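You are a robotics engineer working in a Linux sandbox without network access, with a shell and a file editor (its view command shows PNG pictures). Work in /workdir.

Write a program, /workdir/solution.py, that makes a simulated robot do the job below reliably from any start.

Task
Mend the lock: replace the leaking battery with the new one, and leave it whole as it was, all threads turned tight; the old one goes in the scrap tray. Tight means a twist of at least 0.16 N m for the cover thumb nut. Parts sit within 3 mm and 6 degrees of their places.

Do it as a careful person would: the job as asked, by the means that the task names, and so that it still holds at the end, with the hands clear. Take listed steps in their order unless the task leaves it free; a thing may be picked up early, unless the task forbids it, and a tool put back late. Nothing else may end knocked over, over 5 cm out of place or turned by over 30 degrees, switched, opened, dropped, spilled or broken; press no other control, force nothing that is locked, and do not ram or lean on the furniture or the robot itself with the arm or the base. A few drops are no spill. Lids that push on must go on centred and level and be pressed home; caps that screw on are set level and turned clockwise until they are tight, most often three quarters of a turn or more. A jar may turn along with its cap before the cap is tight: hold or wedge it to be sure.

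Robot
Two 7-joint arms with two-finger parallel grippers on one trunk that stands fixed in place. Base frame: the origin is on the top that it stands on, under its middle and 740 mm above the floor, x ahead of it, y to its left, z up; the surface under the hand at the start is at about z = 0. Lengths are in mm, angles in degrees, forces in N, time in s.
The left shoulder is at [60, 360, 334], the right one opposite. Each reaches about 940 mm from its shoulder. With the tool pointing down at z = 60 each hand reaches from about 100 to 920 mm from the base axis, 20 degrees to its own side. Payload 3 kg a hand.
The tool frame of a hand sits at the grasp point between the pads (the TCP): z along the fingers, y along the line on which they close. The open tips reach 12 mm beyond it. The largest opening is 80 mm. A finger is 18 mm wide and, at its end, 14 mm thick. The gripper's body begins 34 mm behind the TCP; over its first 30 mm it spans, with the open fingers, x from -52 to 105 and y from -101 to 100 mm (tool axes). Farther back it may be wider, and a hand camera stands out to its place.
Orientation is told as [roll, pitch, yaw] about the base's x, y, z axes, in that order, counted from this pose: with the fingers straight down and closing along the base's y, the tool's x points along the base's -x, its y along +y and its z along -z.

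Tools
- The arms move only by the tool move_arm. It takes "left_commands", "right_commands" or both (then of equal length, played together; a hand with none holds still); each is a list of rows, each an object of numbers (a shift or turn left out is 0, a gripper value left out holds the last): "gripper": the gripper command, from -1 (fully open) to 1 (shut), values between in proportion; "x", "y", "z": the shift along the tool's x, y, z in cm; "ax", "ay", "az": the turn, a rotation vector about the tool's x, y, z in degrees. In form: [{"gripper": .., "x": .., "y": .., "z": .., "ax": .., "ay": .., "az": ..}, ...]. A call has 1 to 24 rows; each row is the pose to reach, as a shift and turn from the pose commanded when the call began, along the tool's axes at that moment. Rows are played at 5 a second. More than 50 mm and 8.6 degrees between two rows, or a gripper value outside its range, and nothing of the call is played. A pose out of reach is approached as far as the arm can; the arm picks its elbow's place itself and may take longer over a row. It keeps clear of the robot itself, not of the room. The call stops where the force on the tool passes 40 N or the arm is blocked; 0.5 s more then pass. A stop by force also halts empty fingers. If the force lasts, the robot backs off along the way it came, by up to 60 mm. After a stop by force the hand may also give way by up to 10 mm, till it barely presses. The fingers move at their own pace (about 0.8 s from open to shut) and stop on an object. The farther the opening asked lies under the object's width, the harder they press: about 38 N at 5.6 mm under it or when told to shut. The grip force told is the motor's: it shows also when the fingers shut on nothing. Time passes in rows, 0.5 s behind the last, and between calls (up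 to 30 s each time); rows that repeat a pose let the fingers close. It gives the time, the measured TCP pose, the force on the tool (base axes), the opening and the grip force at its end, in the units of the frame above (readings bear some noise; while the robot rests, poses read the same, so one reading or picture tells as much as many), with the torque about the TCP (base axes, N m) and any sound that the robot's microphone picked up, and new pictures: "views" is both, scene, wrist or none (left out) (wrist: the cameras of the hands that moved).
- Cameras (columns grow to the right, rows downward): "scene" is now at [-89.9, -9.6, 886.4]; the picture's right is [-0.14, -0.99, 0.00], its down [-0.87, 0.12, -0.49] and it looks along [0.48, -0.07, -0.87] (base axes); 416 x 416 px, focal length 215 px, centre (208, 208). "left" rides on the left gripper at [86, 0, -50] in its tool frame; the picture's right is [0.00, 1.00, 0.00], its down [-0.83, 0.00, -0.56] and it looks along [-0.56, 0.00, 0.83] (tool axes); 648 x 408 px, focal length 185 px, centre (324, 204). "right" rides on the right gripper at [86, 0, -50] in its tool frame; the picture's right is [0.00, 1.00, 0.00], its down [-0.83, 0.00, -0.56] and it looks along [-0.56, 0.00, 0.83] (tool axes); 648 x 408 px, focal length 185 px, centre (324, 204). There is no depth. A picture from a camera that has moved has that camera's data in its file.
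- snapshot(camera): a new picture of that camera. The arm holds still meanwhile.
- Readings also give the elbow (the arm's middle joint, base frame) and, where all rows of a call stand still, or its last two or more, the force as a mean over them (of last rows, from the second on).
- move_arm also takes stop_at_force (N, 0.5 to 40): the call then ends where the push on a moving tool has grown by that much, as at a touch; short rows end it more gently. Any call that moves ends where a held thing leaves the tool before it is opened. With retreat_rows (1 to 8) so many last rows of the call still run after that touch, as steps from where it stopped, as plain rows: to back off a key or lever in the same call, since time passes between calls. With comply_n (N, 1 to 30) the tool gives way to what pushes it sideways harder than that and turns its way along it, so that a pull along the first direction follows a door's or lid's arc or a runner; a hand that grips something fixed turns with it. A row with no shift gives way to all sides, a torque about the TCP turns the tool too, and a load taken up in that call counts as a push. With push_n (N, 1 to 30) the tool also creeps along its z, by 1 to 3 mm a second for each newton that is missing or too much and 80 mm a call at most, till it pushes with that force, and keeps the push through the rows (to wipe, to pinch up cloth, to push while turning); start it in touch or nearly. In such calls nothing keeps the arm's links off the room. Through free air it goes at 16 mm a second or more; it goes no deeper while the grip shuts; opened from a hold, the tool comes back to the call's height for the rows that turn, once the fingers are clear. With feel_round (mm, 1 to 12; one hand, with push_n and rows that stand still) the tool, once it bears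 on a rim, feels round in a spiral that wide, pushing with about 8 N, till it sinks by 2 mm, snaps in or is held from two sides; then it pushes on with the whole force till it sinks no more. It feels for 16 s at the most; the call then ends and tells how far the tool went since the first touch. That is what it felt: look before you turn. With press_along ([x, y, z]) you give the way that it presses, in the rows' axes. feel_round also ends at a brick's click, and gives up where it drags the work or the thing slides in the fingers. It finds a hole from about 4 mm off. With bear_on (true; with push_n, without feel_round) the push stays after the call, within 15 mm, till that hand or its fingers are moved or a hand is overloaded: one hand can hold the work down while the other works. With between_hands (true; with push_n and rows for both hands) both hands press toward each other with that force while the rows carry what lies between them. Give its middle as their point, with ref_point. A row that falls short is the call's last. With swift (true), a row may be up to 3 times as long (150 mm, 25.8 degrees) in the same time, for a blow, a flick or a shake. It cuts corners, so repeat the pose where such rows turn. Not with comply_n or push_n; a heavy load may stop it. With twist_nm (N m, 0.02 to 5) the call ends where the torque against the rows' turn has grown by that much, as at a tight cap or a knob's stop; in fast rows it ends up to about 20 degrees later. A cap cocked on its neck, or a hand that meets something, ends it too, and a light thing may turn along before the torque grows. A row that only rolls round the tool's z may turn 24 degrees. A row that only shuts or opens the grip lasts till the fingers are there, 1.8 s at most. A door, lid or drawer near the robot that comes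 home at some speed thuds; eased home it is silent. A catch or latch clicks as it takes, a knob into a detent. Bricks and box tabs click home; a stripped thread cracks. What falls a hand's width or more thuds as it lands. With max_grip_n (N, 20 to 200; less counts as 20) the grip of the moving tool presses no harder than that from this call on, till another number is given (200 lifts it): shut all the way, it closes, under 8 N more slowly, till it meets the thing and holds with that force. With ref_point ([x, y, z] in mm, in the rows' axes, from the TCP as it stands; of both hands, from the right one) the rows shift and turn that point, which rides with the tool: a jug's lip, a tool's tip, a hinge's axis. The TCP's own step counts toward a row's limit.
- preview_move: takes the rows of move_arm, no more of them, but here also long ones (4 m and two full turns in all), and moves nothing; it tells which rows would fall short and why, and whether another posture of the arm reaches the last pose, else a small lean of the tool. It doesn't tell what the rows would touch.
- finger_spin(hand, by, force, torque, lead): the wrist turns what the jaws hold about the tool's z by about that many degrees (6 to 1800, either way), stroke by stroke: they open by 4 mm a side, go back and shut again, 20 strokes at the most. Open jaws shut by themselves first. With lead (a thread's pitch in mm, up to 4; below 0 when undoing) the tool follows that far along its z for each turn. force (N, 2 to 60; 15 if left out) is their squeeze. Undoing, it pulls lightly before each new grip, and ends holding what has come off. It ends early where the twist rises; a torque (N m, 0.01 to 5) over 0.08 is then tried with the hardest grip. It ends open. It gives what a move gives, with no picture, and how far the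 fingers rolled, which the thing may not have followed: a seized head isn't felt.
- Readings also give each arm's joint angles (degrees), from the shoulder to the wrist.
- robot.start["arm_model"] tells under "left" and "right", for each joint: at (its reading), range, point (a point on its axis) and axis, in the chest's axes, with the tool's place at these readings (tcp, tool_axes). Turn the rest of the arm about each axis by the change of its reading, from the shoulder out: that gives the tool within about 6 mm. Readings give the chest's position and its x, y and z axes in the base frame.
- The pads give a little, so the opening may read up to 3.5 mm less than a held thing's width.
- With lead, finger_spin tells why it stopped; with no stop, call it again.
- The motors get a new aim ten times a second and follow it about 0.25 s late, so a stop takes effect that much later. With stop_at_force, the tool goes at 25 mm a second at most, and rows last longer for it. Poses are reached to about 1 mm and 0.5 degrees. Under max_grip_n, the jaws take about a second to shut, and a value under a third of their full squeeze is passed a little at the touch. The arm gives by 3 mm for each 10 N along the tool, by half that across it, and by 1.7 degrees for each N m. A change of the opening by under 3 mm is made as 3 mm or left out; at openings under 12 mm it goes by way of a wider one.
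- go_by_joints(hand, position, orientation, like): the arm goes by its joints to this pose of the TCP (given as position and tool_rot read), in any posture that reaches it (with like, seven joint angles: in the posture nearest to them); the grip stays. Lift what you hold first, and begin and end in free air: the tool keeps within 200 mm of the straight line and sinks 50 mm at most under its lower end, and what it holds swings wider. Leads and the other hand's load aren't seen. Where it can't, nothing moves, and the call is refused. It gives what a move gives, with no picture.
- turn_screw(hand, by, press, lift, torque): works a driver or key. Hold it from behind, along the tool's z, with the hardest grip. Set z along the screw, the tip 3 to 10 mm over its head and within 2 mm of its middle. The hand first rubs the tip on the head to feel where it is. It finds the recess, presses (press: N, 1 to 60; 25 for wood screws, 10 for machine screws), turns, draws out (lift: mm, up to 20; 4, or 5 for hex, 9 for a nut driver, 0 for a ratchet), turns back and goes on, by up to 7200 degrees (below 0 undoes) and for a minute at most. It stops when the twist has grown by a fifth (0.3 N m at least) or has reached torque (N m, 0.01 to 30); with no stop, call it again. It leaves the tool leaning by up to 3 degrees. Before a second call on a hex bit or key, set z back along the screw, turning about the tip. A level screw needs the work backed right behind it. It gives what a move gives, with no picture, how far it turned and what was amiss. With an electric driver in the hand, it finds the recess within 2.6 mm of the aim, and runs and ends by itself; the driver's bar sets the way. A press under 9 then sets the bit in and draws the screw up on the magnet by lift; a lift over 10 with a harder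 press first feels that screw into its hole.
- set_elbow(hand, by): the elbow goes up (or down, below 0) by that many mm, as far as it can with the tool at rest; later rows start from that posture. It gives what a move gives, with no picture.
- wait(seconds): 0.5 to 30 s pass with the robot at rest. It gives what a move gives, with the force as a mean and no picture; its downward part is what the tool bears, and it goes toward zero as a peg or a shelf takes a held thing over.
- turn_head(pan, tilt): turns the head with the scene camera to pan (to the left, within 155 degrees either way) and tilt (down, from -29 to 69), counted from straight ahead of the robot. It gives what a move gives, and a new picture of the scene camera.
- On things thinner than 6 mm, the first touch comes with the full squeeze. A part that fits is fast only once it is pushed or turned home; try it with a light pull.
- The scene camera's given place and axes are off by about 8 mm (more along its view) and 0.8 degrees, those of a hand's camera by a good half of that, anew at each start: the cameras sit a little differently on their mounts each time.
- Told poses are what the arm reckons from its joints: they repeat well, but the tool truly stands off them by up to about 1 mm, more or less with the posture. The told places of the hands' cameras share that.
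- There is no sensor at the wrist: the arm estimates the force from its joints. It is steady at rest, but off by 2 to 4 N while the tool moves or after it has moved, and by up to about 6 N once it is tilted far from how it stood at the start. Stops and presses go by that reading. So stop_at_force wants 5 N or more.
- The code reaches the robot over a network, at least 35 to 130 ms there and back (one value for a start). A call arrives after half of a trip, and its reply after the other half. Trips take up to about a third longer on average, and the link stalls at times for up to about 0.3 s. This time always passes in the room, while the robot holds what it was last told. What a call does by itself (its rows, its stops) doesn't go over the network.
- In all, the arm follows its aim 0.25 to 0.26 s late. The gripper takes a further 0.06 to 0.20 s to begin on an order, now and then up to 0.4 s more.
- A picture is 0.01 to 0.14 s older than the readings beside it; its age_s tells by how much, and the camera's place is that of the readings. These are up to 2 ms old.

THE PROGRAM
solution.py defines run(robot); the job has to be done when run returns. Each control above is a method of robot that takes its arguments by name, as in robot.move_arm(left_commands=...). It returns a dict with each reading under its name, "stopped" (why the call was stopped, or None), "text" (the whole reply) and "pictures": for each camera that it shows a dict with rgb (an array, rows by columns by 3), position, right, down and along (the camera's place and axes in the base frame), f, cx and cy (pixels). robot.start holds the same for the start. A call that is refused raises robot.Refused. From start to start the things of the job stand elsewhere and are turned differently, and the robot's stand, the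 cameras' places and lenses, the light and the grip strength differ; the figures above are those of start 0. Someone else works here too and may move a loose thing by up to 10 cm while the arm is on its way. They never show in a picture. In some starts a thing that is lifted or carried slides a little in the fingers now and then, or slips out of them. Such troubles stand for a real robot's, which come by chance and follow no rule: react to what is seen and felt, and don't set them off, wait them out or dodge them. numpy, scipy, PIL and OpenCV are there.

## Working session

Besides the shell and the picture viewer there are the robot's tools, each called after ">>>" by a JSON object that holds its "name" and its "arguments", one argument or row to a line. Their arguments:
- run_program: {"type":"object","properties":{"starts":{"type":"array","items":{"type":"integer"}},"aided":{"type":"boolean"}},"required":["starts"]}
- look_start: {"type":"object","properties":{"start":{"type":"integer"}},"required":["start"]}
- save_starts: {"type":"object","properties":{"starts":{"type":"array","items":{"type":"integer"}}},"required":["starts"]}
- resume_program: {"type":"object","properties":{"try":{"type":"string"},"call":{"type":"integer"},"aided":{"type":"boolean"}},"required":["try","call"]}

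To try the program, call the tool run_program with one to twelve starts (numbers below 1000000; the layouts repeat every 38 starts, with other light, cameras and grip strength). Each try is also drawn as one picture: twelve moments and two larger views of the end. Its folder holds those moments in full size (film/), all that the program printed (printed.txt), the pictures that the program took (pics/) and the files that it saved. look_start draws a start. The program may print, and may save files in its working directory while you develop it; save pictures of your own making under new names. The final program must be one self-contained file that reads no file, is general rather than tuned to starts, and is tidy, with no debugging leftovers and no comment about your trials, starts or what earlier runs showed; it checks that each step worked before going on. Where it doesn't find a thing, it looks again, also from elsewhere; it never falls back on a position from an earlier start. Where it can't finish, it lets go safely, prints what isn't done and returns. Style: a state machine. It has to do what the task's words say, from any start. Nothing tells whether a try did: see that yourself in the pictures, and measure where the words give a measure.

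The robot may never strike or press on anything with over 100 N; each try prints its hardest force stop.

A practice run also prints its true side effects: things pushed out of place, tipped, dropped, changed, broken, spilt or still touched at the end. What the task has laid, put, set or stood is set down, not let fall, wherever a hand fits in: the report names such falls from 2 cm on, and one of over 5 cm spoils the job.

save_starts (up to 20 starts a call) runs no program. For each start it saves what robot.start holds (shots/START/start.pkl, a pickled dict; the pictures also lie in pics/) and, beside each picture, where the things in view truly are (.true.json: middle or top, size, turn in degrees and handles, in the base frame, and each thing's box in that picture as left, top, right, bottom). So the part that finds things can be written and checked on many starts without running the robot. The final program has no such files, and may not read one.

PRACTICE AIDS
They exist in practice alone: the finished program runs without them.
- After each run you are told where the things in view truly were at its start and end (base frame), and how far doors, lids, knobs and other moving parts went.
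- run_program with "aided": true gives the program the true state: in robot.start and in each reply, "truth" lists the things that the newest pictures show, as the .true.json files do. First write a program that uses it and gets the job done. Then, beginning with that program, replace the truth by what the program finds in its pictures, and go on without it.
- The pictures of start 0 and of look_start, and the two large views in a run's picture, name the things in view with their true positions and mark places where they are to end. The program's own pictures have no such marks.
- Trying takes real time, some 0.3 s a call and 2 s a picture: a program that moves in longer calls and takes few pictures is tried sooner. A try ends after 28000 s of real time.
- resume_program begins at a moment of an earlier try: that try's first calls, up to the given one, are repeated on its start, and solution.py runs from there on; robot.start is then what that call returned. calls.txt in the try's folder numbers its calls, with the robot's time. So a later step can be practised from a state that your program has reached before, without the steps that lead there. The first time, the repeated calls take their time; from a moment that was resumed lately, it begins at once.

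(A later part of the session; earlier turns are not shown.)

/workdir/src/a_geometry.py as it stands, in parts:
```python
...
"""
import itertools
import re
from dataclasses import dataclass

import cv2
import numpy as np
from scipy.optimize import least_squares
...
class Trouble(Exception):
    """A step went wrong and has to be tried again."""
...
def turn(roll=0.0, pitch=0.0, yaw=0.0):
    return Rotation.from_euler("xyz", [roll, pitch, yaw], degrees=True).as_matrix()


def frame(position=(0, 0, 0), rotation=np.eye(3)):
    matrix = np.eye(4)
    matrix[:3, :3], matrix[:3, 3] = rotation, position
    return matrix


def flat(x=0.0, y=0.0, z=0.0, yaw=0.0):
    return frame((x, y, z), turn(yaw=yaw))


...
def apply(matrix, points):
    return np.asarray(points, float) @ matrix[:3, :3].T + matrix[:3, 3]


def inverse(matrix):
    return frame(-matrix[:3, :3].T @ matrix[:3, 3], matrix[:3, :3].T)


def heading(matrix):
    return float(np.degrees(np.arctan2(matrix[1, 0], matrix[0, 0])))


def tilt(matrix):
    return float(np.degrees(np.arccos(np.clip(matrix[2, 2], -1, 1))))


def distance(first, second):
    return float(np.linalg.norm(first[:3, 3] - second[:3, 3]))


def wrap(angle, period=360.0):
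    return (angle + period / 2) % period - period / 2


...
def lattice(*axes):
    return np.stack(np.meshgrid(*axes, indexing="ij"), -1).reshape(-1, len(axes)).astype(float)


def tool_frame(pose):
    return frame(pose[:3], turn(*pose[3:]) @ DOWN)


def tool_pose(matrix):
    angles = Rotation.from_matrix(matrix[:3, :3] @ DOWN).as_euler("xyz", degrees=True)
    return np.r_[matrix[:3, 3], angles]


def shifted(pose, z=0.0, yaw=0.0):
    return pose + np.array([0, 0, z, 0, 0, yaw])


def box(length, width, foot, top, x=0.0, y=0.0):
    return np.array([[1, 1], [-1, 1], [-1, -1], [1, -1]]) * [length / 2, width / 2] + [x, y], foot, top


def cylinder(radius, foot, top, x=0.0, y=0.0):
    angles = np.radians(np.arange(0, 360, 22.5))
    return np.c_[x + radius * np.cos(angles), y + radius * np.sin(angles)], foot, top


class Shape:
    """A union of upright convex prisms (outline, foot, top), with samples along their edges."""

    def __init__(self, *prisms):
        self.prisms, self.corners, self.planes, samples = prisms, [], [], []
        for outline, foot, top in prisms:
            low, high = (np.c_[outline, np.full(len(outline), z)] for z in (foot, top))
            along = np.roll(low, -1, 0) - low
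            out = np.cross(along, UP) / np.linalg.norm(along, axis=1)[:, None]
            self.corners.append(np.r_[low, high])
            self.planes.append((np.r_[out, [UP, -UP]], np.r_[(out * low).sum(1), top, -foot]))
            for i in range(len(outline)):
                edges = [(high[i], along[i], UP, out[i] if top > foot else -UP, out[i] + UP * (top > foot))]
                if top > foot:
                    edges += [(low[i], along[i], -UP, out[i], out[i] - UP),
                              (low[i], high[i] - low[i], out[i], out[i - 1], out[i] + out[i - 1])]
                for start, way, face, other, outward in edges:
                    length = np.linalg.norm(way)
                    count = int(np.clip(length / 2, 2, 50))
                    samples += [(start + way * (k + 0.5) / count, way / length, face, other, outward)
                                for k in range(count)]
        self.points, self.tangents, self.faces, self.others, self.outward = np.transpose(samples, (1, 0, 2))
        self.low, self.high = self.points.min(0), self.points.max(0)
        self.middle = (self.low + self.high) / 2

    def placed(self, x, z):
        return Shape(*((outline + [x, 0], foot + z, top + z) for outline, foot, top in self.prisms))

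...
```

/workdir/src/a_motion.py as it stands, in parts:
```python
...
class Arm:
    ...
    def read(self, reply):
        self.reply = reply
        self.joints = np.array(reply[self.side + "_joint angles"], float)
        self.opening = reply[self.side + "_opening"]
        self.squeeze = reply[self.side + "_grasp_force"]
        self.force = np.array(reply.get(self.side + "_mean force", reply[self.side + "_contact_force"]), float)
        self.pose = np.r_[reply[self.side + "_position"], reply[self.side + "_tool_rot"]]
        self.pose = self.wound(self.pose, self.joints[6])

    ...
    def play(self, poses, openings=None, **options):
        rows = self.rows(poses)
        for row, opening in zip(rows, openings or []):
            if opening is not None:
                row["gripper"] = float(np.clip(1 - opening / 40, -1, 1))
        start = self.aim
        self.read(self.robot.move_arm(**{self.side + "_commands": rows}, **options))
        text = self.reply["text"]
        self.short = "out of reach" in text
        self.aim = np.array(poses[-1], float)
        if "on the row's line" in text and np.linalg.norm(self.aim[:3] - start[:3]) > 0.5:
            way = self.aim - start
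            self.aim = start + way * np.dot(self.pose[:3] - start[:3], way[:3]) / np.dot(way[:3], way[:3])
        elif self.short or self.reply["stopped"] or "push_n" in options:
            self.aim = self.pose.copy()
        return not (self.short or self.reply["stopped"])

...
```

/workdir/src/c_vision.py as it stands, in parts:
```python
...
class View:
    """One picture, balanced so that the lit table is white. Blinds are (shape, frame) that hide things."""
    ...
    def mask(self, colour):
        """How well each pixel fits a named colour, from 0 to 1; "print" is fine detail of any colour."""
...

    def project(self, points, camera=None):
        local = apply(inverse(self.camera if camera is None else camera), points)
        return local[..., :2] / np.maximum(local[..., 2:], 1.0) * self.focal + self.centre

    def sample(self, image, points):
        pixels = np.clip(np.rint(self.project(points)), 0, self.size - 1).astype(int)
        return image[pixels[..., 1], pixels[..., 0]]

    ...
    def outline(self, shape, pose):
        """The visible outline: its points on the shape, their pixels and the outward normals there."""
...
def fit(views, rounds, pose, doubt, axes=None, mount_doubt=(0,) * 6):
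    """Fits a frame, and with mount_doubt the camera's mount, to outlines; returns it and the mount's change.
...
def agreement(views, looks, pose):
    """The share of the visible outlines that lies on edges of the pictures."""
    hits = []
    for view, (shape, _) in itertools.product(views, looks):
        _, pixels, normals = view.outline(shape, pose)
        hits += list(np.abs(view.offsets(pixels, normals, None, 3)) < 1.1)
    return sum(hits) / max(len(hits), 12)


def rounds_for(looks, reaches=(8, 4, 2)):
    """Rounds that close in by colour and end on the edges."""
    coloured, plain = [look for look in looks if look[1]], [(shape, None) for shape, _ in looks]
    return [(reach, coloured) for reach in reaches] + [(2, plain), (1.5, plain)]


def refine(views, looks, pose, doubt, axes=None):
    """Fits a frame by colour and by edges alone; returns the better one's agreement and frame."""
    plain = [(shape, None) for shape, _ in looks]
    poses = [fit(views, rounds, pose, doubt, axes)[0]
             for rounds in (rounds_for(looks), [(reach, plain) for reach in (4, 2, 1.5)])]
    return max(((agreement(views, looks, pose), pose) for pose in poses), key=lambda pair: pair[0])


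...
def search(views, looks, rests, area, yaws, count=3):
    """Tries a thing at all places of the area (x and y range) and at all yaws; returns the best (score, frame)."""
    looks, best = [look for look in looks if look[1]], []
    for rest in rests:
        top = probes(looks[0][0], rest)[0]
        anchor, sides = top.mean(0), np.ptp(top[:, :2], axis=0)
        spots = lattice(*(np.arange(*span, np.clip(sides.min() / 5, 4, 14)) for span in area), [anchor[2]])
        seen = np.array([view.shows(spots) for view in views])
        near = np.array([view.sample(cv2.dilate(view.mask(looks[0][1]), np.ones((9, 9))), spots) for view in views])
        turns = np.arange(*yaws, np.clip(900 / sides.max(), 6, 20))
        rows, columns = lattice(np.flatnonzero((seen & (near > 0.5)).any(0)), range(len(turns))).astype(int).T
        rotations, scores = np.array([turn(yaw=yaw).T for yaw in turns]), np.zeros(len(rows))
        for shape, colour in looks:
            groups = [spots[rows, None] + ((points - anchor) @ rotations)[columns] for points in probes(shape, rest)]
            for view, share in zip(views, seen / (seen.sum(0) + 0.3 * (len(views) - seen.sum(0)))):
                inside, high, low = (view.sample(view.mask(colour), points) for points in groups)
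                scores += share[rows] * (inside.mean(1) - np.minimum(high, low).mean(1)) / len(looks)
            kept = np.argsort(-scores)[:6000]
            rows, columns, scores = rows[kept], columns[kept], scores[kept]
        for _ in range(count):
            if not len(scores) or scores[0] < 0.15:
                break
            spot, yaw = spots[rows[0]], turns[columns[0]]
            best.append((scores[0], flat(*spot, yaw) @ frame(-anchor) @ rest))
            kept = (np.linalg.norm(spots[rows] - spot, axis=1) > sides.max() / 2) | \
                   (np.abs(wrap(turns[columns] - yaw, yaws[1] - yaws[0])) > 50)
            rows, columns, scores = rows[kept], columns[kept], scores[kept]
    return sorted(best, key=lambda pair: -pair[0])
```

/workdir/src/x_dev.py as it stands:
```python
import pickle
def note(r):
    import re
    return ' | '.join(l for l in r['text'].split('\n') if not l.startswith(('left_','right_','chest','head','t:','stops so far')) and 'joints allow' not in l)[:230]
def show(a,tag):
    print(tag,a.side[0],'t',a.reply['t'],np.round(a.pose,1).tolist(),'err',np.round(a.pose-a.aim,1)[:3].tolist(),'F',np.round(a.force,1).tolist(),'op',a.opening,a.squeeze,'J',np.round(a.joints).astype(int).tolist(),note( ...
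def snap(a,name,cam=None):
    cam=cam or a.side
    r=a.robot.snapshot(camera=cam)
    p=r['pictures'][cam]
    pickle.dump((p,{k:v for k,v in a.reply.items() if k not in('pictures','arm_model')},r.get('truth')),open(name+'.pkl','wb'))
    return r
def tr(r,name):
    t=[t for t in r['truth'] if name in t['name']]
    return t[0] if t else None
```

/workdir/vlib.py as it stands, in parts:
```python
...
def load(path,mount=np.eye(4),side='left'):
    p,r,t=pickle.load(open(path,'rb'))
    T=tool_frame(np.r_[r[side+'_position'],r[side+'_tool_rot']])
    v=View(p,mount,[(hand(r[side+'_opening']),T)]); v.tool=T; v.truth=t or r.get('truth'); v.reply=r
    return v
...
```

```bash
cd /workdir; python3 - <<'E'
import pickle
for f in ('scene0','scene1'):
    p,r,t=pickle.load(open(f'runs/016_start0/{f}.pkl','rb'))
    print({k:v for k,v in r.items() if 'elbow' in k or 'position' in k or 'angles' in k})
E
grep -m3 "joints" runs/016_start0/printed.txt | cut -c1-250; head -c 1500 runs/016_start0/calls.txt; grep -h "feel\|felt\|sank\|rim" runs/014_start0/printed.txt | cut -c1-420 | head -6
```

```text
{'left_position': [644.6, 211.0, 314.5], 'left_joint angles': [9.7, 10.4, 4.9, 107.8, -1.0, 61.9, 15.0], 'left_elbow': [194.8, 329.9, 630.0], 'right_position': [499.9, -420.4, 419.6], 'right_joint angles': [46.1, -31.2, -44.6, 126.8, -21.7, 77.4, 11.0], 'right_elbow': [23.1, -482.1, 635.0], 'chest position': [-0.2, 0.0, 333.9]}
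{'left_position': [500.2, 419.8, 420.0], 'left_joint angles': [46.4, -31.1, -44.6, 126.6, -21.9, 77.6, 11.2], 'left_elbow': [24.0, 482.0, 634.9], 'right_position': [480.6, -300.3, 299.8], 'right_joint angles': [6.3, -19.1, 1.7, 144.1, 0.9, 54.8, 7.3], 'right_elbow': [33.9, -360.0, 659.9], 'chest position': [-0.2, 0.0, 333.9]}
joints r t 2.1 [499.9, -420.4, 419.6, 0.1, -0.1, -0.1] err [0.0, 0.0, 0.0] F [1.6, -0.5, 0.7] op 80.1 0.1 J [46, -31, -45, 127, -22, 77, 11] 
joints l t 23.0 [480.1, 300.0, 300.0, 0.2, -0.2, 0.0] err [0.0, 0.0, 0.0] F [0.0, -1.3, -0.2] op 80.1 0.0 J [5, -19, 3, 144, 1, 55, 7] 
joints l t 25.1 [500.2, 419.9, 420.2, 0.1, 0.0, 0.1] err [0.0, 0.0, 0.0] F [-0.2, -0.5, -1.1] op 80.1 0.1 J [46, -31, -45, 127, -22, 78, 11] 
1 2.1 s go_by_joints
2 2.2 s snapshot
3 5.8 s move_arm
4 5.8 s preview_move
5 6.0 s preview_move
6 6.0 s preview_move
7 6.1 s preview_move
8 6.2 s preview_move
9 6.3 s preview_move
10 6.3 s preview_move
11 6.4 s preview_move
12 6.5 s preview_move
13 6.6 s preview_move
14 6.7 s preview_move
15 6.7 s preview_move
16 6.8 s preview_move
17 6.9 s preview_move
18 7.0 s preview_move
19 7.0 s preview_move
20 7.1 s preview_move
21 7.2 s preview_move
22 7.3 s preview_move
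23 7.3 s preview_move
24 7.4 s preview_move
25 7.5 s preview_move
26 7.6 s preview_move
27 7.7 s preview_move
28 7.7 s preview_move
29 7.8 s preview_move
30 7.9 s preview_move
31 8.0 s preview_move
32 8.1 s preview_move
33 8.1 s preview_move
34 8.2 s preview_move
35 8.3 s preview_move
36 8.4 s preview_move
37 8.4 s preview_move
38 8.5 s preview_move
39 8.6 s preview_move
40 8.7 s preview_move
41 8.8 s preview_move
42 8.8 s preview_move
43 8.9 s preview_move
44 9.0 s preview_move
45 9.0 s preview_move
46 9.1 s preview_move
47 9.4 s preview_move
48 9.5 s preview_move
49 9.6 s preview_move
50 9.7 s preview_move
51 9.7 s preview_move
52 9.8 s preview_move
53 9.9 s preview_move
54 9.9 s preview_move
55 10.0 s preview_move
56 10.1 s preview_move
57 10.2 s preview_move
58 10.2 s preview_move
59 10.3 s preview_move
60 10.4 s preview_move
61 10.5 s preview_move
62 10.6 s preview_move
63 10.6 s preview_move
64 10.7 s preview_move
65 10.8 s preview_move
66 10.9 s preview_move
67 10.9 s preview_move
68 11.0 s preview_move
69 11.1387.3 [-22.4, -0.3, 67.6] [-0.45  2.65  6.1 ] ['the left tool went since the first touch: [-0.3, 1.0, -10.6]', 'stopped in row 3 (left hand): it sank and bears again, or is held from two sides; the commanded pose is now the measured one']
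397.8 [-22.8, 0.5, 67.5] [1.06 1.15 6.11] ['the left tool went since the first touch: [1.2, -0.1, 0.1]', 'stopped in row 3 (left hand): it sank and bears again, or is held from two sides; the commanded pose is now the measured one']
408.1 [-23.6, 0.6, 67.6] [ 0.13 -0.31  7.03] ['the left tool went since the first touch: [-2.5, -0.1, -11.0]', 'stopped in row 3 (left hand): it sank and bears again, or is held from two sides; the commanded pose is now the measured one']
431.6 [-47.5, -0.4, 58.4] [0.23 1.81 5.7 ] ['the left tool went since the first touch: [-0.9, 1.1, -6.5]', 'stopped in row 3 (left hand): it sank and bears again, or is held from two sides; the commanded pose is now the measured one']
438.1 [-47.5, 0.7, 58.4] [-1.55 -0.05  4.81] ['the left tool went since the first touch: [-0.5, 0.1, -6.5]', 'stopped in row 3 (left hand): it sank and bears again, or is held from two sides; the commanded pose is now the measured one']
445.3 [-48.8, -0.7, 58.3] [ 1.04 -1.84  6.34] ['the left tool went since the first touch: [0.4, -0.6, -6.4]', 'stopped in row 3 (left hand): it sank and bears again, or is held from two sides; the commanded pose is now the measured one']
```

```bash
cd /workdir; mkdir -p old; mv src/a_motion.py src/old_a_motion.py src/e*.py src/x_dev.py e?.py lib0.py old/ 2>/dev/null
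python3 - <<'E'
s=open('src/a_geometry.py').read()
s=s.replace('''import itertools
import re
from dataclasses import dataclass
''','''import itertools
import re
from collections import Counter
from dataclasses import dataclass
from enum import Enum
''')
s=s.replace('''        self.middle = (self.low + self.high) / 2
''','''        self.filling = np.vstack([lattice(*(np.linspace(low, high, int((high - low) / step) + 2) for low, high, step
                                            in zip(corners.min(0), corners.max(0), (18, 18, 1000))))
                                  for corners in self.corners])
''')
s=s.replace('''with samples along their edges."""''','''with points along their edges and filling them."""''')
s=s.replace('''def distance(first, second):
    return float(np.linalg.norm(first[:3, 3] - second[:3, 3]))
''','''def levelled(matrix, z=0.0):
    return flat(*matrix[:2, 3], z, heading(matrix))


def distance(first, second):
    return float(np.linalg.norm(first[:3, 3] - second[:3, 3]))


def angle(first, second):
    return float(np.degrees(Rotation.from_matrix(first[:3, :3].T @ second[:3, :3]).magnitude()))
''')
s=s.replace('''def wrap(angle, period=360.0):
    return (angle + period / 2) % period - period / 2''','''def wrap(degrees, period=360.0):
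    return (degrees + period / 2) % period - period / 2''')
open('src/a_geometry.py','w').write(s)
s=open('src/c_vision.py').read()
s=s.replace('''        near = np.array([view.sample(cv2.dilate(view.mask(looks[0][1]), np.ones((9, 9))), spots) for view in views])
''','''        near = np.array([view.sample(view.spread(looks[0][1], spots.mean(0), sides.min()), spots) for view in views])
''')
s=s.replace('''    def project(self, points, camera=None):''','''    def spread(self, colour, point, width):
        """A colour's mask, grown by what that width at that point measures in the picture."""
        size = int(np.clip(width * self.focal / np.linalg.norm(point - self.camera[:3, 3]), 5, 90))
        return cv2.dilate(self.mask(colour), np.ones((size, size)))

    def project(self, points, camera=None):''')
open('src/c_vision.py','w').write(s)
E
cat > src/b_things.py <<'E'


# ---------------------------------------------------------------- the things of the job
# The lock's x runs from its battery end to its thumb turn end, its y along the lever, its z up from
# the table. A part has the same axes and its origin in its foot.

# Hue, its spread, and the ramps (from 0 to 1) of saturation and of value, the lit table being white.
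COLOURS = {
    "wood": (28, 14, (0.2, 0.45), (0.03, 0.08)),
    "yellow": (47, 7, (0.15, 0.45), (0.08, 0.16)),
    "orange": (27, 8, (0.35, 0.65), (0.15, 0.35)),
    "red": (2, 10, (0.2, 0.45), (0.05, 0.12)),
    "blue": (215, 15, (0.25, 0.55), (0.1, 0.25)),
    "grey": (190, 105, (-1, 0), (0.8, 0.62)),
    "black": (0, 180, (-1, 0), (0.3, 0.14)),
}


@dataclass(eq=False)
class Thing:
    name: str
    shape: Shape
    looks: list                 # (shape, colour): the outlines to go by; no colour is any edge
    period: float = 180.0       # the turn after which it is the same again
    place: str = "astray"       # astray (to be found), table, loose (anywhere else), lock, tray or hand
    pose: np.ndarray = None


@dataclass(eq=False)
class Part(Thing):
    seat: np.ndarray = None     # its frame in the lock
    grip: np.ndarray = None     # the tool's frame in the part
    width: float = 0.0          # between the fingers
    opening: float = 0.0        # of the fingers while they pass it
    lead_in: float = 0.0        # how far over its seat it meets its pins, spindle or brackets
    fastening: str = None       # snap or thread
    fast: bool = False          # it was felt to go home


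def make_part(name, prisms, colour, seat, grip, width, opening, lead_in, **more):
    shape = Shape(*prisms)
    more = {"looks": [(shape, colour)], "place": "lock", **more}
    return Part(name, shape, seat=flat(seat[0], 0, seat[1]), grip=tool_frame([0, 0, grip[0], 0, 0, grip[1]]),
                width=width, opening=opening, lead_in=lead_in, **more)


BLOCK = Shape(box(299.5, 109.5, 0, 36))
BLOCK_TOP = Shape(box(299.5, 109.5, 36, 36))
WORKS = Shape(box(262, 49, 36, 41), box(110, 36, 41, 48, -48), box(56, 36, 41, 50, 70),
              box(24, 24, 41, 60, 26), box(8, 8, 60, 96, 26), box(6, 6, 50, 86, 70),
              *(box(9, 9, 41, 86, x) for x in (-116, 116)), *(box(5, 5, 41, 68, -22.5, y) for y in (-20, 20)))
COVER = [box(270, 58.3, 0, 36)]
WINDOW = Shape(box(70, 36, 36, 36, -55))
LEVER = [box(18.4, 124, 32, 42, 0, 52.2), cylinder(11.4, 0, 32), box(18, 8, 4, 32, 0, 109)]
BATTERY = [box(104.5, 29.8, 0.8, 16.3)]
LABEL = lattice(np.arange(-42, -13, 1), np.arange(-5, 6, 1), [17])
NUT = [cylinder(12.1, 3.5, 14.3)]
THREAD_TURNS, THREAD_LENGTH = 6, 6.0
TRAY = Shape(box(150, 100, 0, 4), *(box(150, 3, 4, 30, 0, y) for y in (-48.5, 48.5)),
             *(box(3, 100, 4, 30, x) for x in (-73.5, 73.5)))
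TRAY_OUTSIDE = Shape(box(150, 100, 0, 30))
TRAY_FLOOR = 4.0
PAGE = Shape(box(420, 315, 0, 0))
PAGE_REST = frame((0, -8, 132), turn(roll=56))
LEAFLET = Shape(*(box(500, 220 - 20 * k, 0, 30 * k + 30, 0, 10 * k - 10) for k in range(9)))
PILLARS = Shape(cylinder(45, 0, 500), *(cylinder(75, 0, 400, 60, y) for y in (-360, 360)))
HAND_BODY = box(157, 202, -64, -34, 26.5)
PALM = box(70, 210, -100, -33)


def make_parts():
    """The lock's parts in the order in which they come off, and the new battery."""
    return [
        make_part("lever", LEVER, "black", (26, 74), (26, -90), 22.7, 38, 22, period=360, fastening="snap"),
        make_part("thumb turn", [box(12.6, 29.8, 1.4, 21.5)], "red", (70, 74), (15, -90), 12.5, 30, 12,
                  fastening="snap"),
        make_part("far nut", NUT, "yellow", (116, 73), (14, 0), 23.3, 36, 13, period=45, fastening="thread"),
        make_part("near nut", NUT, "yellow", (-116, 73), (14, 0), 23.3, 36, 13, period=45, fastening="thread"),
        make_part("cover", COVER, None, (0, 37), (31, 0), 57.9, 74, 32, period=360,
                  looks=[(WINDOW, "black"), (Shape(*COVER), None)]),
        make_part("clamp", [box(17.8, 49.3, 0.5, 10.2)], "orange", (-22.5, 58), (13.8, 0), 49.3, 64, 11),
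        make_part("old battery", BATTERY, "grey", (-48, 41), (16, 0), 29.5, 44, 8),
        make_part("new battery", BATTERY, "blue", (-48, 41), (16, 0), 29.5, 44, 8, period=360, place="astray"),
    ]


def fingers(opening):
    """The open fingers in the tool's frame."""
    return [box(length, width, foot, top, 0, side * (opening + width) / 2) for side in (-1, 1)
            for length, width, foot, top in ((19, 14, -8, 12), (20, 26, -20, -8), (24, 44, -34, -20))]


def hand_points(opening):
    return Shape(HAND_BODY, *fingers(opening)).filling
E
cat > src/d_arm.py <<'E'


# ---------------------------------------------------------------- moving

def eased(length, speed):
    """The shares of a way that are done after each row, with a gentle start and stop."""
    for count in itertools.count(1):
        rising = 14.0 * (np.arange(count) + 0.6)
        steps = np.minimum(speed, np.minimum(rising, rising[::-1]))
        if steps.sum() >= length:
            return np.cumsum(steps) / steps.sum()


class Arm:
    """One arm and its camera. aim is the pose that it is commanded to, pose the measured one."""
    REACH = (300.0, 720.0)      # from the shoulder, with the tool upright
    WRIST = (-165.0, 75.0)      # the last joint's range, well inside its ends
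    PARKED = ((500, 420, 420), [50, -28, -48, 124, -20, 78, 8])
    READY = ((480, 300, 330), [5, -10, 0, 138, 0, 53, 0])
    GIVE = 0.36                 # along the tool, in mm for each N

    def __init__(self, robot, side):
        self.robot, self.side = robot, side
        self.sign = 1.0 if side == "left" else -1.0
        self.shoulder = np.array([60.0, 360.0 * self.sign])
        self.mount, self.heard = None, ""
        self.read(robot.start)
        self.aim = self.pose

    def read(self, reply):
        self.opening = reply[self.side + "_opening"]
        pose = np.r_[reply[self.side + "_position"], reply[self.side + "_tool_rot"]]
        self.pose = self.wound(pose, reply[self.side + "_joint angles"][6])
        self.heard += " ".join(re.findall("heard:.*", reply["text"]))
        return reply

    def polar(self, position):
        x, y = position[..., 0] - self.shoulder[0], position[..., 1] - self.shoulder[1]
        return np.hypot(x, y), np.degrees(np.arctan2(y, x))

    def spans(self, position):
        return self.REACH[0] <= self.polar(position)[0] <= self.REACH[1]

    def wrist(self, pose):
        """About where the last joint stands at a pose."""
        return self.sign * (pose[..., 5] - self.polar(pose)[1])

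    def wound(self, pose, wrist=sum(WRIST) / 2):
        """The same pose, with the yaw that brings the last joint nearest to an angle."""
        return shifted(pose, yaw=self.sign * 360.0 * np.round((wrist - self.wrist(pose)) / 360.0))

    def pose_at(self, tool):
        return self.wound(tool_pose(tool))

    def sweep(self, goal, count, bulge=0.0):
        """Poses from the aim to a goal, round the shoulder."""
        shares = np.linspace(0, 1, count)
        poses = self.aim + np.outer(shares, goal - self.aim)
        radius, azimuth = (first + shares * (last - first) for first, last in zip(*map(self.polar, (self.aim, goal))))
        radius, azimuth = radius + bulge * np.sin(np.pi * shares), np.radians(azimuth)
        poses[:, :2] = self.shoulder + radius[:, None] * np.c_[np.cos(azimuth), np.sin(azimuth)]
        return poses

    def rows(self, poses):
        here, rows = inverse(tool_frame(self.aim)), []
        for pose in poses:
            step = here @ tool_frame(pose)
            spin, expected = Rotation.from_matrix(step[:3, :3]).as_rotvec(degrees=True), self.aim[5] - pose[5]
            if abs(expected) > 150 and spin[2] * expected < 0:
                spin *= 1 - 360.0 / np.linalg.norm(spin)
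            rows.append(dict(zip(("x", "y", "z", "ax", "ay", "az"), map(float, np.r_[step[:3, 3] / 10, spin]))))
        return rows

    def misses(self, poses):
        """The indices of those poses, taken in turn, that are out of reach."""
        text = self.robot.preview_move(**{self.side + "_commands": self.rows(poses)})["text"]
        return [int(row) - 1 for rows in re.findall(r"fall short: row ([\d, ]+)", text)
                for row in re.findall(r"\d+", rows)]

    def reaches(self, pose, hover=0.0):
        """Tells whether the arm can come down to a pose from that far above it."""
        way = self.sweep(pose, 7)[1:]
        way[:, 2] = max(200.0, pose[2] + hover)
        return max(self.misses([*way, shifted(pose, hover), pose]), default=0) < len(way)

    def play(self, poses, openings=(), **options):
        """Plays a row for each pose; returns why the call ended early, or None."""
        rows, start = self.rows(poses), self.aim
        for index, opening in dict(openings).items():
            rows[index]["gripper"] = float(np.clip(1 - opening / 40, -1, 1))
        reply = self.read(self.robot.move_arm(**{self.side + "_commands": rows}, **options))
        ended = reply["stopped"] or ("out of reach" if "out of reach" in reply["text"] else None)
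        way = poses[-1] - start
        if "on the row's line" in reply["text"] and np.linalg.norm(way[:3]) > 0.5:
            self.aim = start + way * np.dot(self.pose[:3] - start[:3], way[:3]) / np.dot(way[:3], way[:3])
        else:
            self.aim = self.pose if ended else poses[-1]
        if "left the tool" in reply["text"]:
            raise Trouble("it slipped out of the fingers")
        return ended

    def follow(self, path, speed, opening=None, **options):
        """Moves through the poses of a path, by speed mm a row at most; returns why it ended early, or None."""
        path = np.vstack([self.aim, path])
        legs = np.diff(path, axis=0)
        lengths = np.maximum(np.linalg.norm(legs[:, :3], axis=1), np.linalg.norm(legs[:, 3:], axis=1) * speed / 7.8)
        marks = np.r_[0, np.cumsum(lengths + 1e-6)]
        calls = int(np.ceil(len(eased(marks[-1], speed)) / 21))
        for call in range(calls):
            stations = (call + eased(marks[-1] / calls, speed)) * marks[-1] / calls
            poses = np.array([np.interp(stations, marks, column) for column in path.T]).T
            ended = self.play(poses, {} if opening is None else {0: opening}, **options)
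            if ended:
                return ended
        return None

    def strays(self):
        off = np.abs(self.pose - self.aim)
        return off[:3].max() > 1.2 or off[3:].max() > 0.7

    def go(self, *path, speed=40.0, opening=None):
        """Moves through free air and comes to rest at the path's end."""
        ended = self.follow(path, speed, opening)
        if not ended and self.strays():
            self.wait()
        if (self.strays() or ended == "out of reach") and np.abs(self.pose - path[-1]).max() < 25:
            self.aim = self.pose
            ended = self.follow(path[-1], 15.0)
        if ended:
            raise Trouble(f"the {self.side} arm stopped: {ended}")

    def touch(self, goal, slack=0.0, force=8.0):
        """Moves slowly toward a goal; tells whether it met something. Farther than slack from it, it makes sure."""
        for _ in range(3):
            before = self.pose
            ended = self.follow(goal, 4.0, stop_at_force=force)
            if ended == "out of reach":
                raise Trouble(f"the {self.side} arm stopped: {ended}")
            if not ended or abs(self.pose[2] - goal[2]) < slack or abs(self.pose[2] - before[2]) < 1:
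                break
        return bool(ended)

    def feel(self, width):
        """Presses lightly and feels round until what it holds sinks in."""
        self.play([self.aim] * 3, push_n=10, feel_round=width)
        self.aim = self.pose

    def press(self, force):
        """Presses down on what it touches, and eases off again."""
        self.play([shifted(self.aim, -force * self.GIVE * share) for share in (0.3, 0.6, 0.8, 1, 1, 1, 1, 0.5, 0.05)])

    def grip(self, opening, **options):
        self.play([self.aim], {0: opening}, **options)

    def wait(self):
        self.read(self.robot.wait(seconds=0.5))

    def posture(self, posture):
        (x, y, z), joints = posture
        self.read(self.robot.go_by_joints(hand=self.side, position=[x, y * self.sign, z], orientation=[0, 0, 0],
                                          like=joints))
        self.aim = self.pose

    def look(self):
        picture = self.robot.snapshot(camera=self.side)["pictures"][self.side]
        hand = Shape(PALM, *fingers(self.opening)), tool_frame(self.pose)
        return View(picture, np.eye(4) if self.mount is None else self.mount, [hand])

    def roll_range(self):
        """The lowest and the highest yaw to which the hand can roll where it is."""
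        ends = []
        for wrist in self.WRIST:
            span = self.sign * (wrist - self.wrist(self.aim))
            yaws = np.linspace(0, span, min(int(abs(span) / 10) + 2, 24))
            missed = self.misses([shifted(self.aim, yaw=yaw) for yaw in yaws])
            ends.append(self.aim[5] + (yaws[max(missed[0] - 1, 0)] - 5 * np.sign(span) if missed else span))
        return min(ends), max(ends)

    def roll_rows(self, start, yaw):
        return [shifted(start, yaw=step) for step in
                np.linspace(0, yaw - start[5], int(abs(yaw - start[5]) / 23) + 2)[1:]]
E
cat > src/e_room.py <<'E'


# ---------------------------------------------------------------- the room

class Room:
    """What is known of the things: it finds them in views, and plans on a map of their heights."""
    TABLE = ((60, 700), (-640, 480))
    PARKING = ((110, 620), (-150, 460))
    WALL = 670.0
    CORNER, CELL, CELLS = np.array([-150.0, -800.0]), 5.0, np.array([200, 300])

    def __init__(self):
        self.parts = make_parts()
        *self.outer, self.old, self.new = self.parts
        self.nuts = [part for part in self.outer if part.fastening == "thread"]
        self.lock = Thing("lock", Shape(*BLOCK.prisms, *WORKS.prisms), [(BLOCK, "wood"), (BLOCK_TOP, None)], 360)
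        self.tray = Thing("scrap tray", TRAY, [(TRAY_OUTSIDE, "red")])
        self.leaflet = Thing("leaflet", LEAFLET, [(PAGE, "print")], 360)
        self.pillars = self.heights([(PILLARS, np.eye(4))], 15)

    def next_move(self):
        """The part that is to be moved next, or None, and where it goes."""
        if self.old.place != "tray":
            part = next((part for part in self.outer if part.place != "table"), self.old)
            return part, "tray" if part is self.old else "table"
        stack = [self.new, *self.outer[::-1]]
        return next((part for part in stack if not (part.place == "lock" and part.fast)), None), "lock"

    def pose(self, thing):
        if thing.place != "lock":
            return thing.pose
        return None if self.lock.pose is None else self.lock.pose @ thing.seat

    def solids(self, *without):
        things = [thing for thing in (self.lock, self.tray, self.leaflet, *self.parts) if thing not in without]
        return [(thing.shape, self.pose(thing)) for thing in things if self.pose(thing) is not None]

    # ---- finding things in views

    def seated_looks(self, parts):
        return [(part.looks[0][0].placed(part.seat[0, 3], part.seat[2, 3]), part.looks[0][1])
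                for part in parts if part.place == "lock"]

    def looks(self, thing, coarse=False):
        """What a thing is told by. The lock adds its nuts and, for a coarse search, all its outer parts."""
        return thing.looks + (self.seated_looks(self.outer if coarse else self.nuts) if thing is self.lock else [])

    def blind(self, views, thing):
        """Lets all else that is known hide what lies behind it in the views."""
        without = [thing] + [nut for nut in self.nuts if thing is self.lock and nut.place == "lock"]
        blinds = self.solids(*without) + [(PILLARS, np.eye(4))]
        if thing is self.lock and thing.pose is not None:
            blinds.append((WORKS, thing.pose))
        for view in views:
            view.blinds = blinds

    def survey(self, view):
        """Takes the rough places of the things not yet seen from a picture of the whole table."""
        for thing, rest, yaws, least in ((self.lock, np.eye(4), (-180, 180), 0.24),
                                         (self.leaflet, PAGE_REST, (-130, -50), 0.5),
                                         (self.tray, np.eye(4), (0, 180), 0.7), (self.new, flat(z=8), (0, 180), 0.5)):
            if thing.pose is None:
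                self.blind([view], thing)
                hits = search([view], self.looks(thing, coarse=True), [rest], self.TABLE, yaws)
                if hits and hits[0][0] > least:
                    thing.pose = hits[0][1] @ inverse(rest)

    def candidates(self, thing, views, centre, radius):
        known, thing.pose = thing.pose, None
        self.blind(views, thing)
        thing.pose = known
        area = [(max(middle - radius, low), min(middle + radius, high))
                for middle, (low, high) in zip(centre, self.TABLE)]
        rests = [flat(z=z) for z in ((3, 40, 74) if thing in self.parts else (0,))]
        twins = [self.pose(nut) for nut in self.nuts if thing in self.nuts and nut is not thing]
        hits = search(views, self.looks(thing, coarse=True), rests, area, (0, thing.period), 4)
        return [pose for _, pose in hits if all(np.linalg.norm((pose - twin)[:2, 3]) > 20 for twin in twins)][:8]

    def calibrate(self, views):
        """Fits the lock and the camera's mount to views from all round it; returns the mount, or None."""
        known, cameras, looks = self.lock.pose, [view.camera for view in views], self.looks(self.lock)
        for self.lock.pose in self.candidates(self.lock, views, known[:2, 3], 150)[:2] + [known]:
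            for view, camera in zip(views, cameras):
                view.camera = camera
            mount = np.eye(4)
            for rounds in (rounds_for(looks, (20, 12, 6))[:3], rounds_for(looks, (4, 3))):
                self.blind(views, self.lock)
                self.lock.pose, change = fit(views, rounds, self.lock.pose, (20, 20, 0, 0, 0, 5),
                                             mount_doubt=(8, 8, 8, 1, 1, 1))
                mount = mount @ change
            if agreement(views, looks, self.lock.pose) > 0.55:
                self.lock.place = "table"
                return mount
        self.lock.pose = None
        return None

    def recognise(self, thing, views, centre, radius):
        """Looks for a thing within a radius, in any slight tilt; returns its frame, or None."""
        known, fits = thing.pose, []
        doubt = (10, 10, 15, 12, 12, 8) if thing in self.parts else (15, 15, 0, 0, 0, 8)
        for thing.pose in self.candidates(thing, views, centre, radius):
            for reaches in ((14, 8), (4, 2)):
                self.blind(views, thing)
                score, thing.pose = refine(views, self.looks(thing), thing.pose, doubt, reaches)
            fits.append((score, thing.pose))
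        thing.pose = known
        score, pose = max(fits, key=lambda pair: pair[0], default=(0, None))
        return pose if score > 0.5 else None

    def settle(self, thing, pose, views):
        """Enters a thing that was found at a frame: which way round it is and what it lies on."""
        if thing is self.new:
            ends = [sum(view.sample(view.saturation, apply(pose @ flat(yaw=yaw), LABEL)).mean() for view in views)
                    for yaw in (0, 180)]
            pose = pose @ flat(yaw=180 * int(np.argmin(ends)))
        elif thing.pose is not None:
            pose = pose @ flat(yaw=thing.period * round(wrap(heading(thing.pose) - heading(pose)) / thing.period))
        thing.pose, thing.place = pose, "loose"
        if thing not in self.parts or (abs(pose[2, 3]) < 3.5 and tilt(pose) < 6):
            thing.pose, thing.place = levelled(pose), "table"
        elif thing is self.old and np.all(np.abs(apply(inverse(self.tray.pose), pose[:3, 3])) < (35, 35, 12)):
            thing.place = "tray"
        elif self.seated(thing, pose):
            thing.place = "lock"
        if thing in self.parts:
            thing.fast &= thing.place == "lock"

    def seated(self, part, pose):
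        off = inverse(self.lock.pose @ part.seat) @ pose
        turned = 0 if part in self.nuts else abs(wrap(heading(off), part.period))
        return np.linalg.norm(off[:3, 3]) < 3 and max(turned, tilt(off)) < 5

    def refit(self, thing, view, doubt):
        self.blind([view], thing)
        return refine([view], self.looks(thing), self.pose(thing), (doubt, doubt, 0, 0, 0, doubt * (thing.period > 45)))

    def follow_up(self, thing, view):
        """Makes a thing's frame more exact from a close view; if it isn't there, it counts as astray."""
        if thing.place == "lock":
            self.follow_up(self.lock, view)
        score, pose = self.refit(thing, view, 2 if thing is self.lock else 5)
        if thing is self.lock and sum(len(view.outline(shape, pose)[0]) for shape, _ in self.looks(thing)) < 50:
            return
        if score < 0.4 or (thing.place == "lock" and distance(pose, self.pose(thing)) > 4):
            thing.pose, thing.place = self.pose(thing), "astray"
            raise Trouble(f"the {thing.name} is not where it should be")
        thing.pose = pose

    # ---- planning

    def heights(self, solids, margin):
        grid = np.zeros(self.CELLS, np.float32)
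        prisms = [apply(pose, corners) for shape, pose in solids for corners in shape.corners]
        for corners in sorted(prisms, key=lambda corners: corners[:, 2].max()):
            cells = np.rint((corners[:, :2] - self.CORNER) / self.CELL).astype(np.int32)
            cv2.fillConvexPoly(grid, cv2.convexHull(cells[:, ::-1].copy()), float(corners[:, 2].max()))
        size = 2 * round(margin / self.CELL) + 1
        return cv2.dilate(grid, cv2.getStructuringElement(cv2.MORPH_ELLIPSE, (size, size)))

    def height_at(self, grid, points):
        cells = np.clip(np.rint((points[..., :2] - self.CORNER) / self.CELL), 0, self.CELLS - 1).astype(int)
        return grid[cells[..., 0], cells[..., 1]]

    def depth(self, grid, points):
        """How deep the points of a body lie under the map at the most."""
        return (self.height_at(grid, points) - points[..., 2]).max(-1)

    def routes(self, arm, goal, opening, part=None, held=None):
        """Paths to a goal, the best first. They pass over what is in the way; a part is carried low."""
        grid, paths = self.heights(self.solids(part), 15), []
        load = np.zeros((1, 3)) if part is None else apply(held, part.shape.filling)
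        body, way = np.r_[load, hand_points(opening)], np.abs(goal - arm.aim)
        length = np.linalg.norm(way[:2])
        for bulge in (0, 50, -50, 100, -100, 160, -160)[:7 if length > 80 else 1]:
            path = arm.sweep(goal, int((length + abs(bulge) + 2 * way[3:].max()) / 10) + 2, bulge)
            points = np.array([apply(tool_frame(pose), body) for pose in path])
            needed = path[:, 2] + self.depth(grid, points) + 15
            needed = np.maximum(needed, 0 if part else min(arm.aim[2], goal[2]))
            needed[[0, -1]] = np.maximum(needed[[0, -1]], [arm.aim[2], goal[2]])
            apart = np.abs(np.subtract.outer(*[np.arange(len(path))] * 2))
            path[:, 2] = (needed - 15 * np.maximum(apart - 1, 0)).max(1)
            barred = self.height_at(self.pillars, points[:, :len(load)]).any() or points[..., 0].max() > self.WALL
            paths.append((path[:, 2].mean() + 0.06 * abs(bulge) + 1000 * barred, np.vstack([path, goal])))
        return [path for _, path in sorted(paths, key=lambda pair: pair[0])]

    def spots(self, part, held, arm, taker):
        """Free places on the table where an arm can lay a part and the taker can pick it up; the best first."""
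        start, found = self.pose(part), []
        spots = lattice(*(np.arange(*span, 15) for span in self.PARKING), [0])
        spots = spots[[all(hand.REACH[0] + 35 <= hand.polar(spot)[0] <= hand.REACH[1] - 20 for hand in (arm, taker))
                       for spot in spots]]
        grips, hand = {taker: part.grip, arm: inverse(held)}, hand_points(part.opening)
        body = np.vstack([part.shape.filling] + [apply(grip, hand) for grip in (part.grip, inverse(held))])
        grids = {margin: np.maximum(self.heights(self.solids(part), margin), self.pillars) for margin in (12, 24, 40)}
        for yaw in heading(start) + np.arange(-180, 180, 20):
            points = spots[:, None] + body @ turn(yaw=yaw).T
            own = points[:, :len(part.shape.filling), :2]
            fit_for = ((own > np.min(self.PARKING, 1)) & (own < np.max(self.PARKING, 1))).all((1, 2))
            fit_for &= points[..., 0].max(1) < self.WALL
            for user, grip in grips.items():
                wrists = user.wrist(np.c_[spots, 0 * spots] + tool_pose(flat(yaw=yaw) @ grip))
                fit_for &= np.abs(wrap(wrists - np.mean(user.WRIST))) < np.ptp(user.WRIST) / 2
            room = np.zeros(len(spots))
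            for margin, grid in grids.items():
                tops = self.height_at(grid, points[fit_for])
                room[fit_for] += margin * ((tops == 0) | (tops < points[fit_for][..., 2] - 4)).all(1)
            costs = np.linalg.norm(spots - start[:3, 3], axis=1) + abs(yaw - heading(start)) - 4 * room
            found += [(costs[i], flat(*spots[i], yaw)) for i in np.argsort(costs + 1e6 * (room == 0))[:4] if room[i]]
        return [spot for _, spot in sorted(found, key=lambda pair: pair[0])]
E
python3 - <<'E'
s=open('/workdir/src/c_vision.py').read()
s=s.replace('''def rounds_for(looks, reaches=(8, 4, 2)):''','''def rounds_for(looks, reaches):''')
s=s.replace('''def refine(views, looks, pose, doubt, axes=None):''','''def refine(views, looks, pose, doubt, reaches=(8, 4, 2), axes=None):''')
s=s.replace('''rounds in (rounds_for(looks), [''','''rounds in (rounds_for(looks, reaches), [''')
open('/workdir/src/c_vision.py','w').write(s)
E
```

```text
(no output)
```

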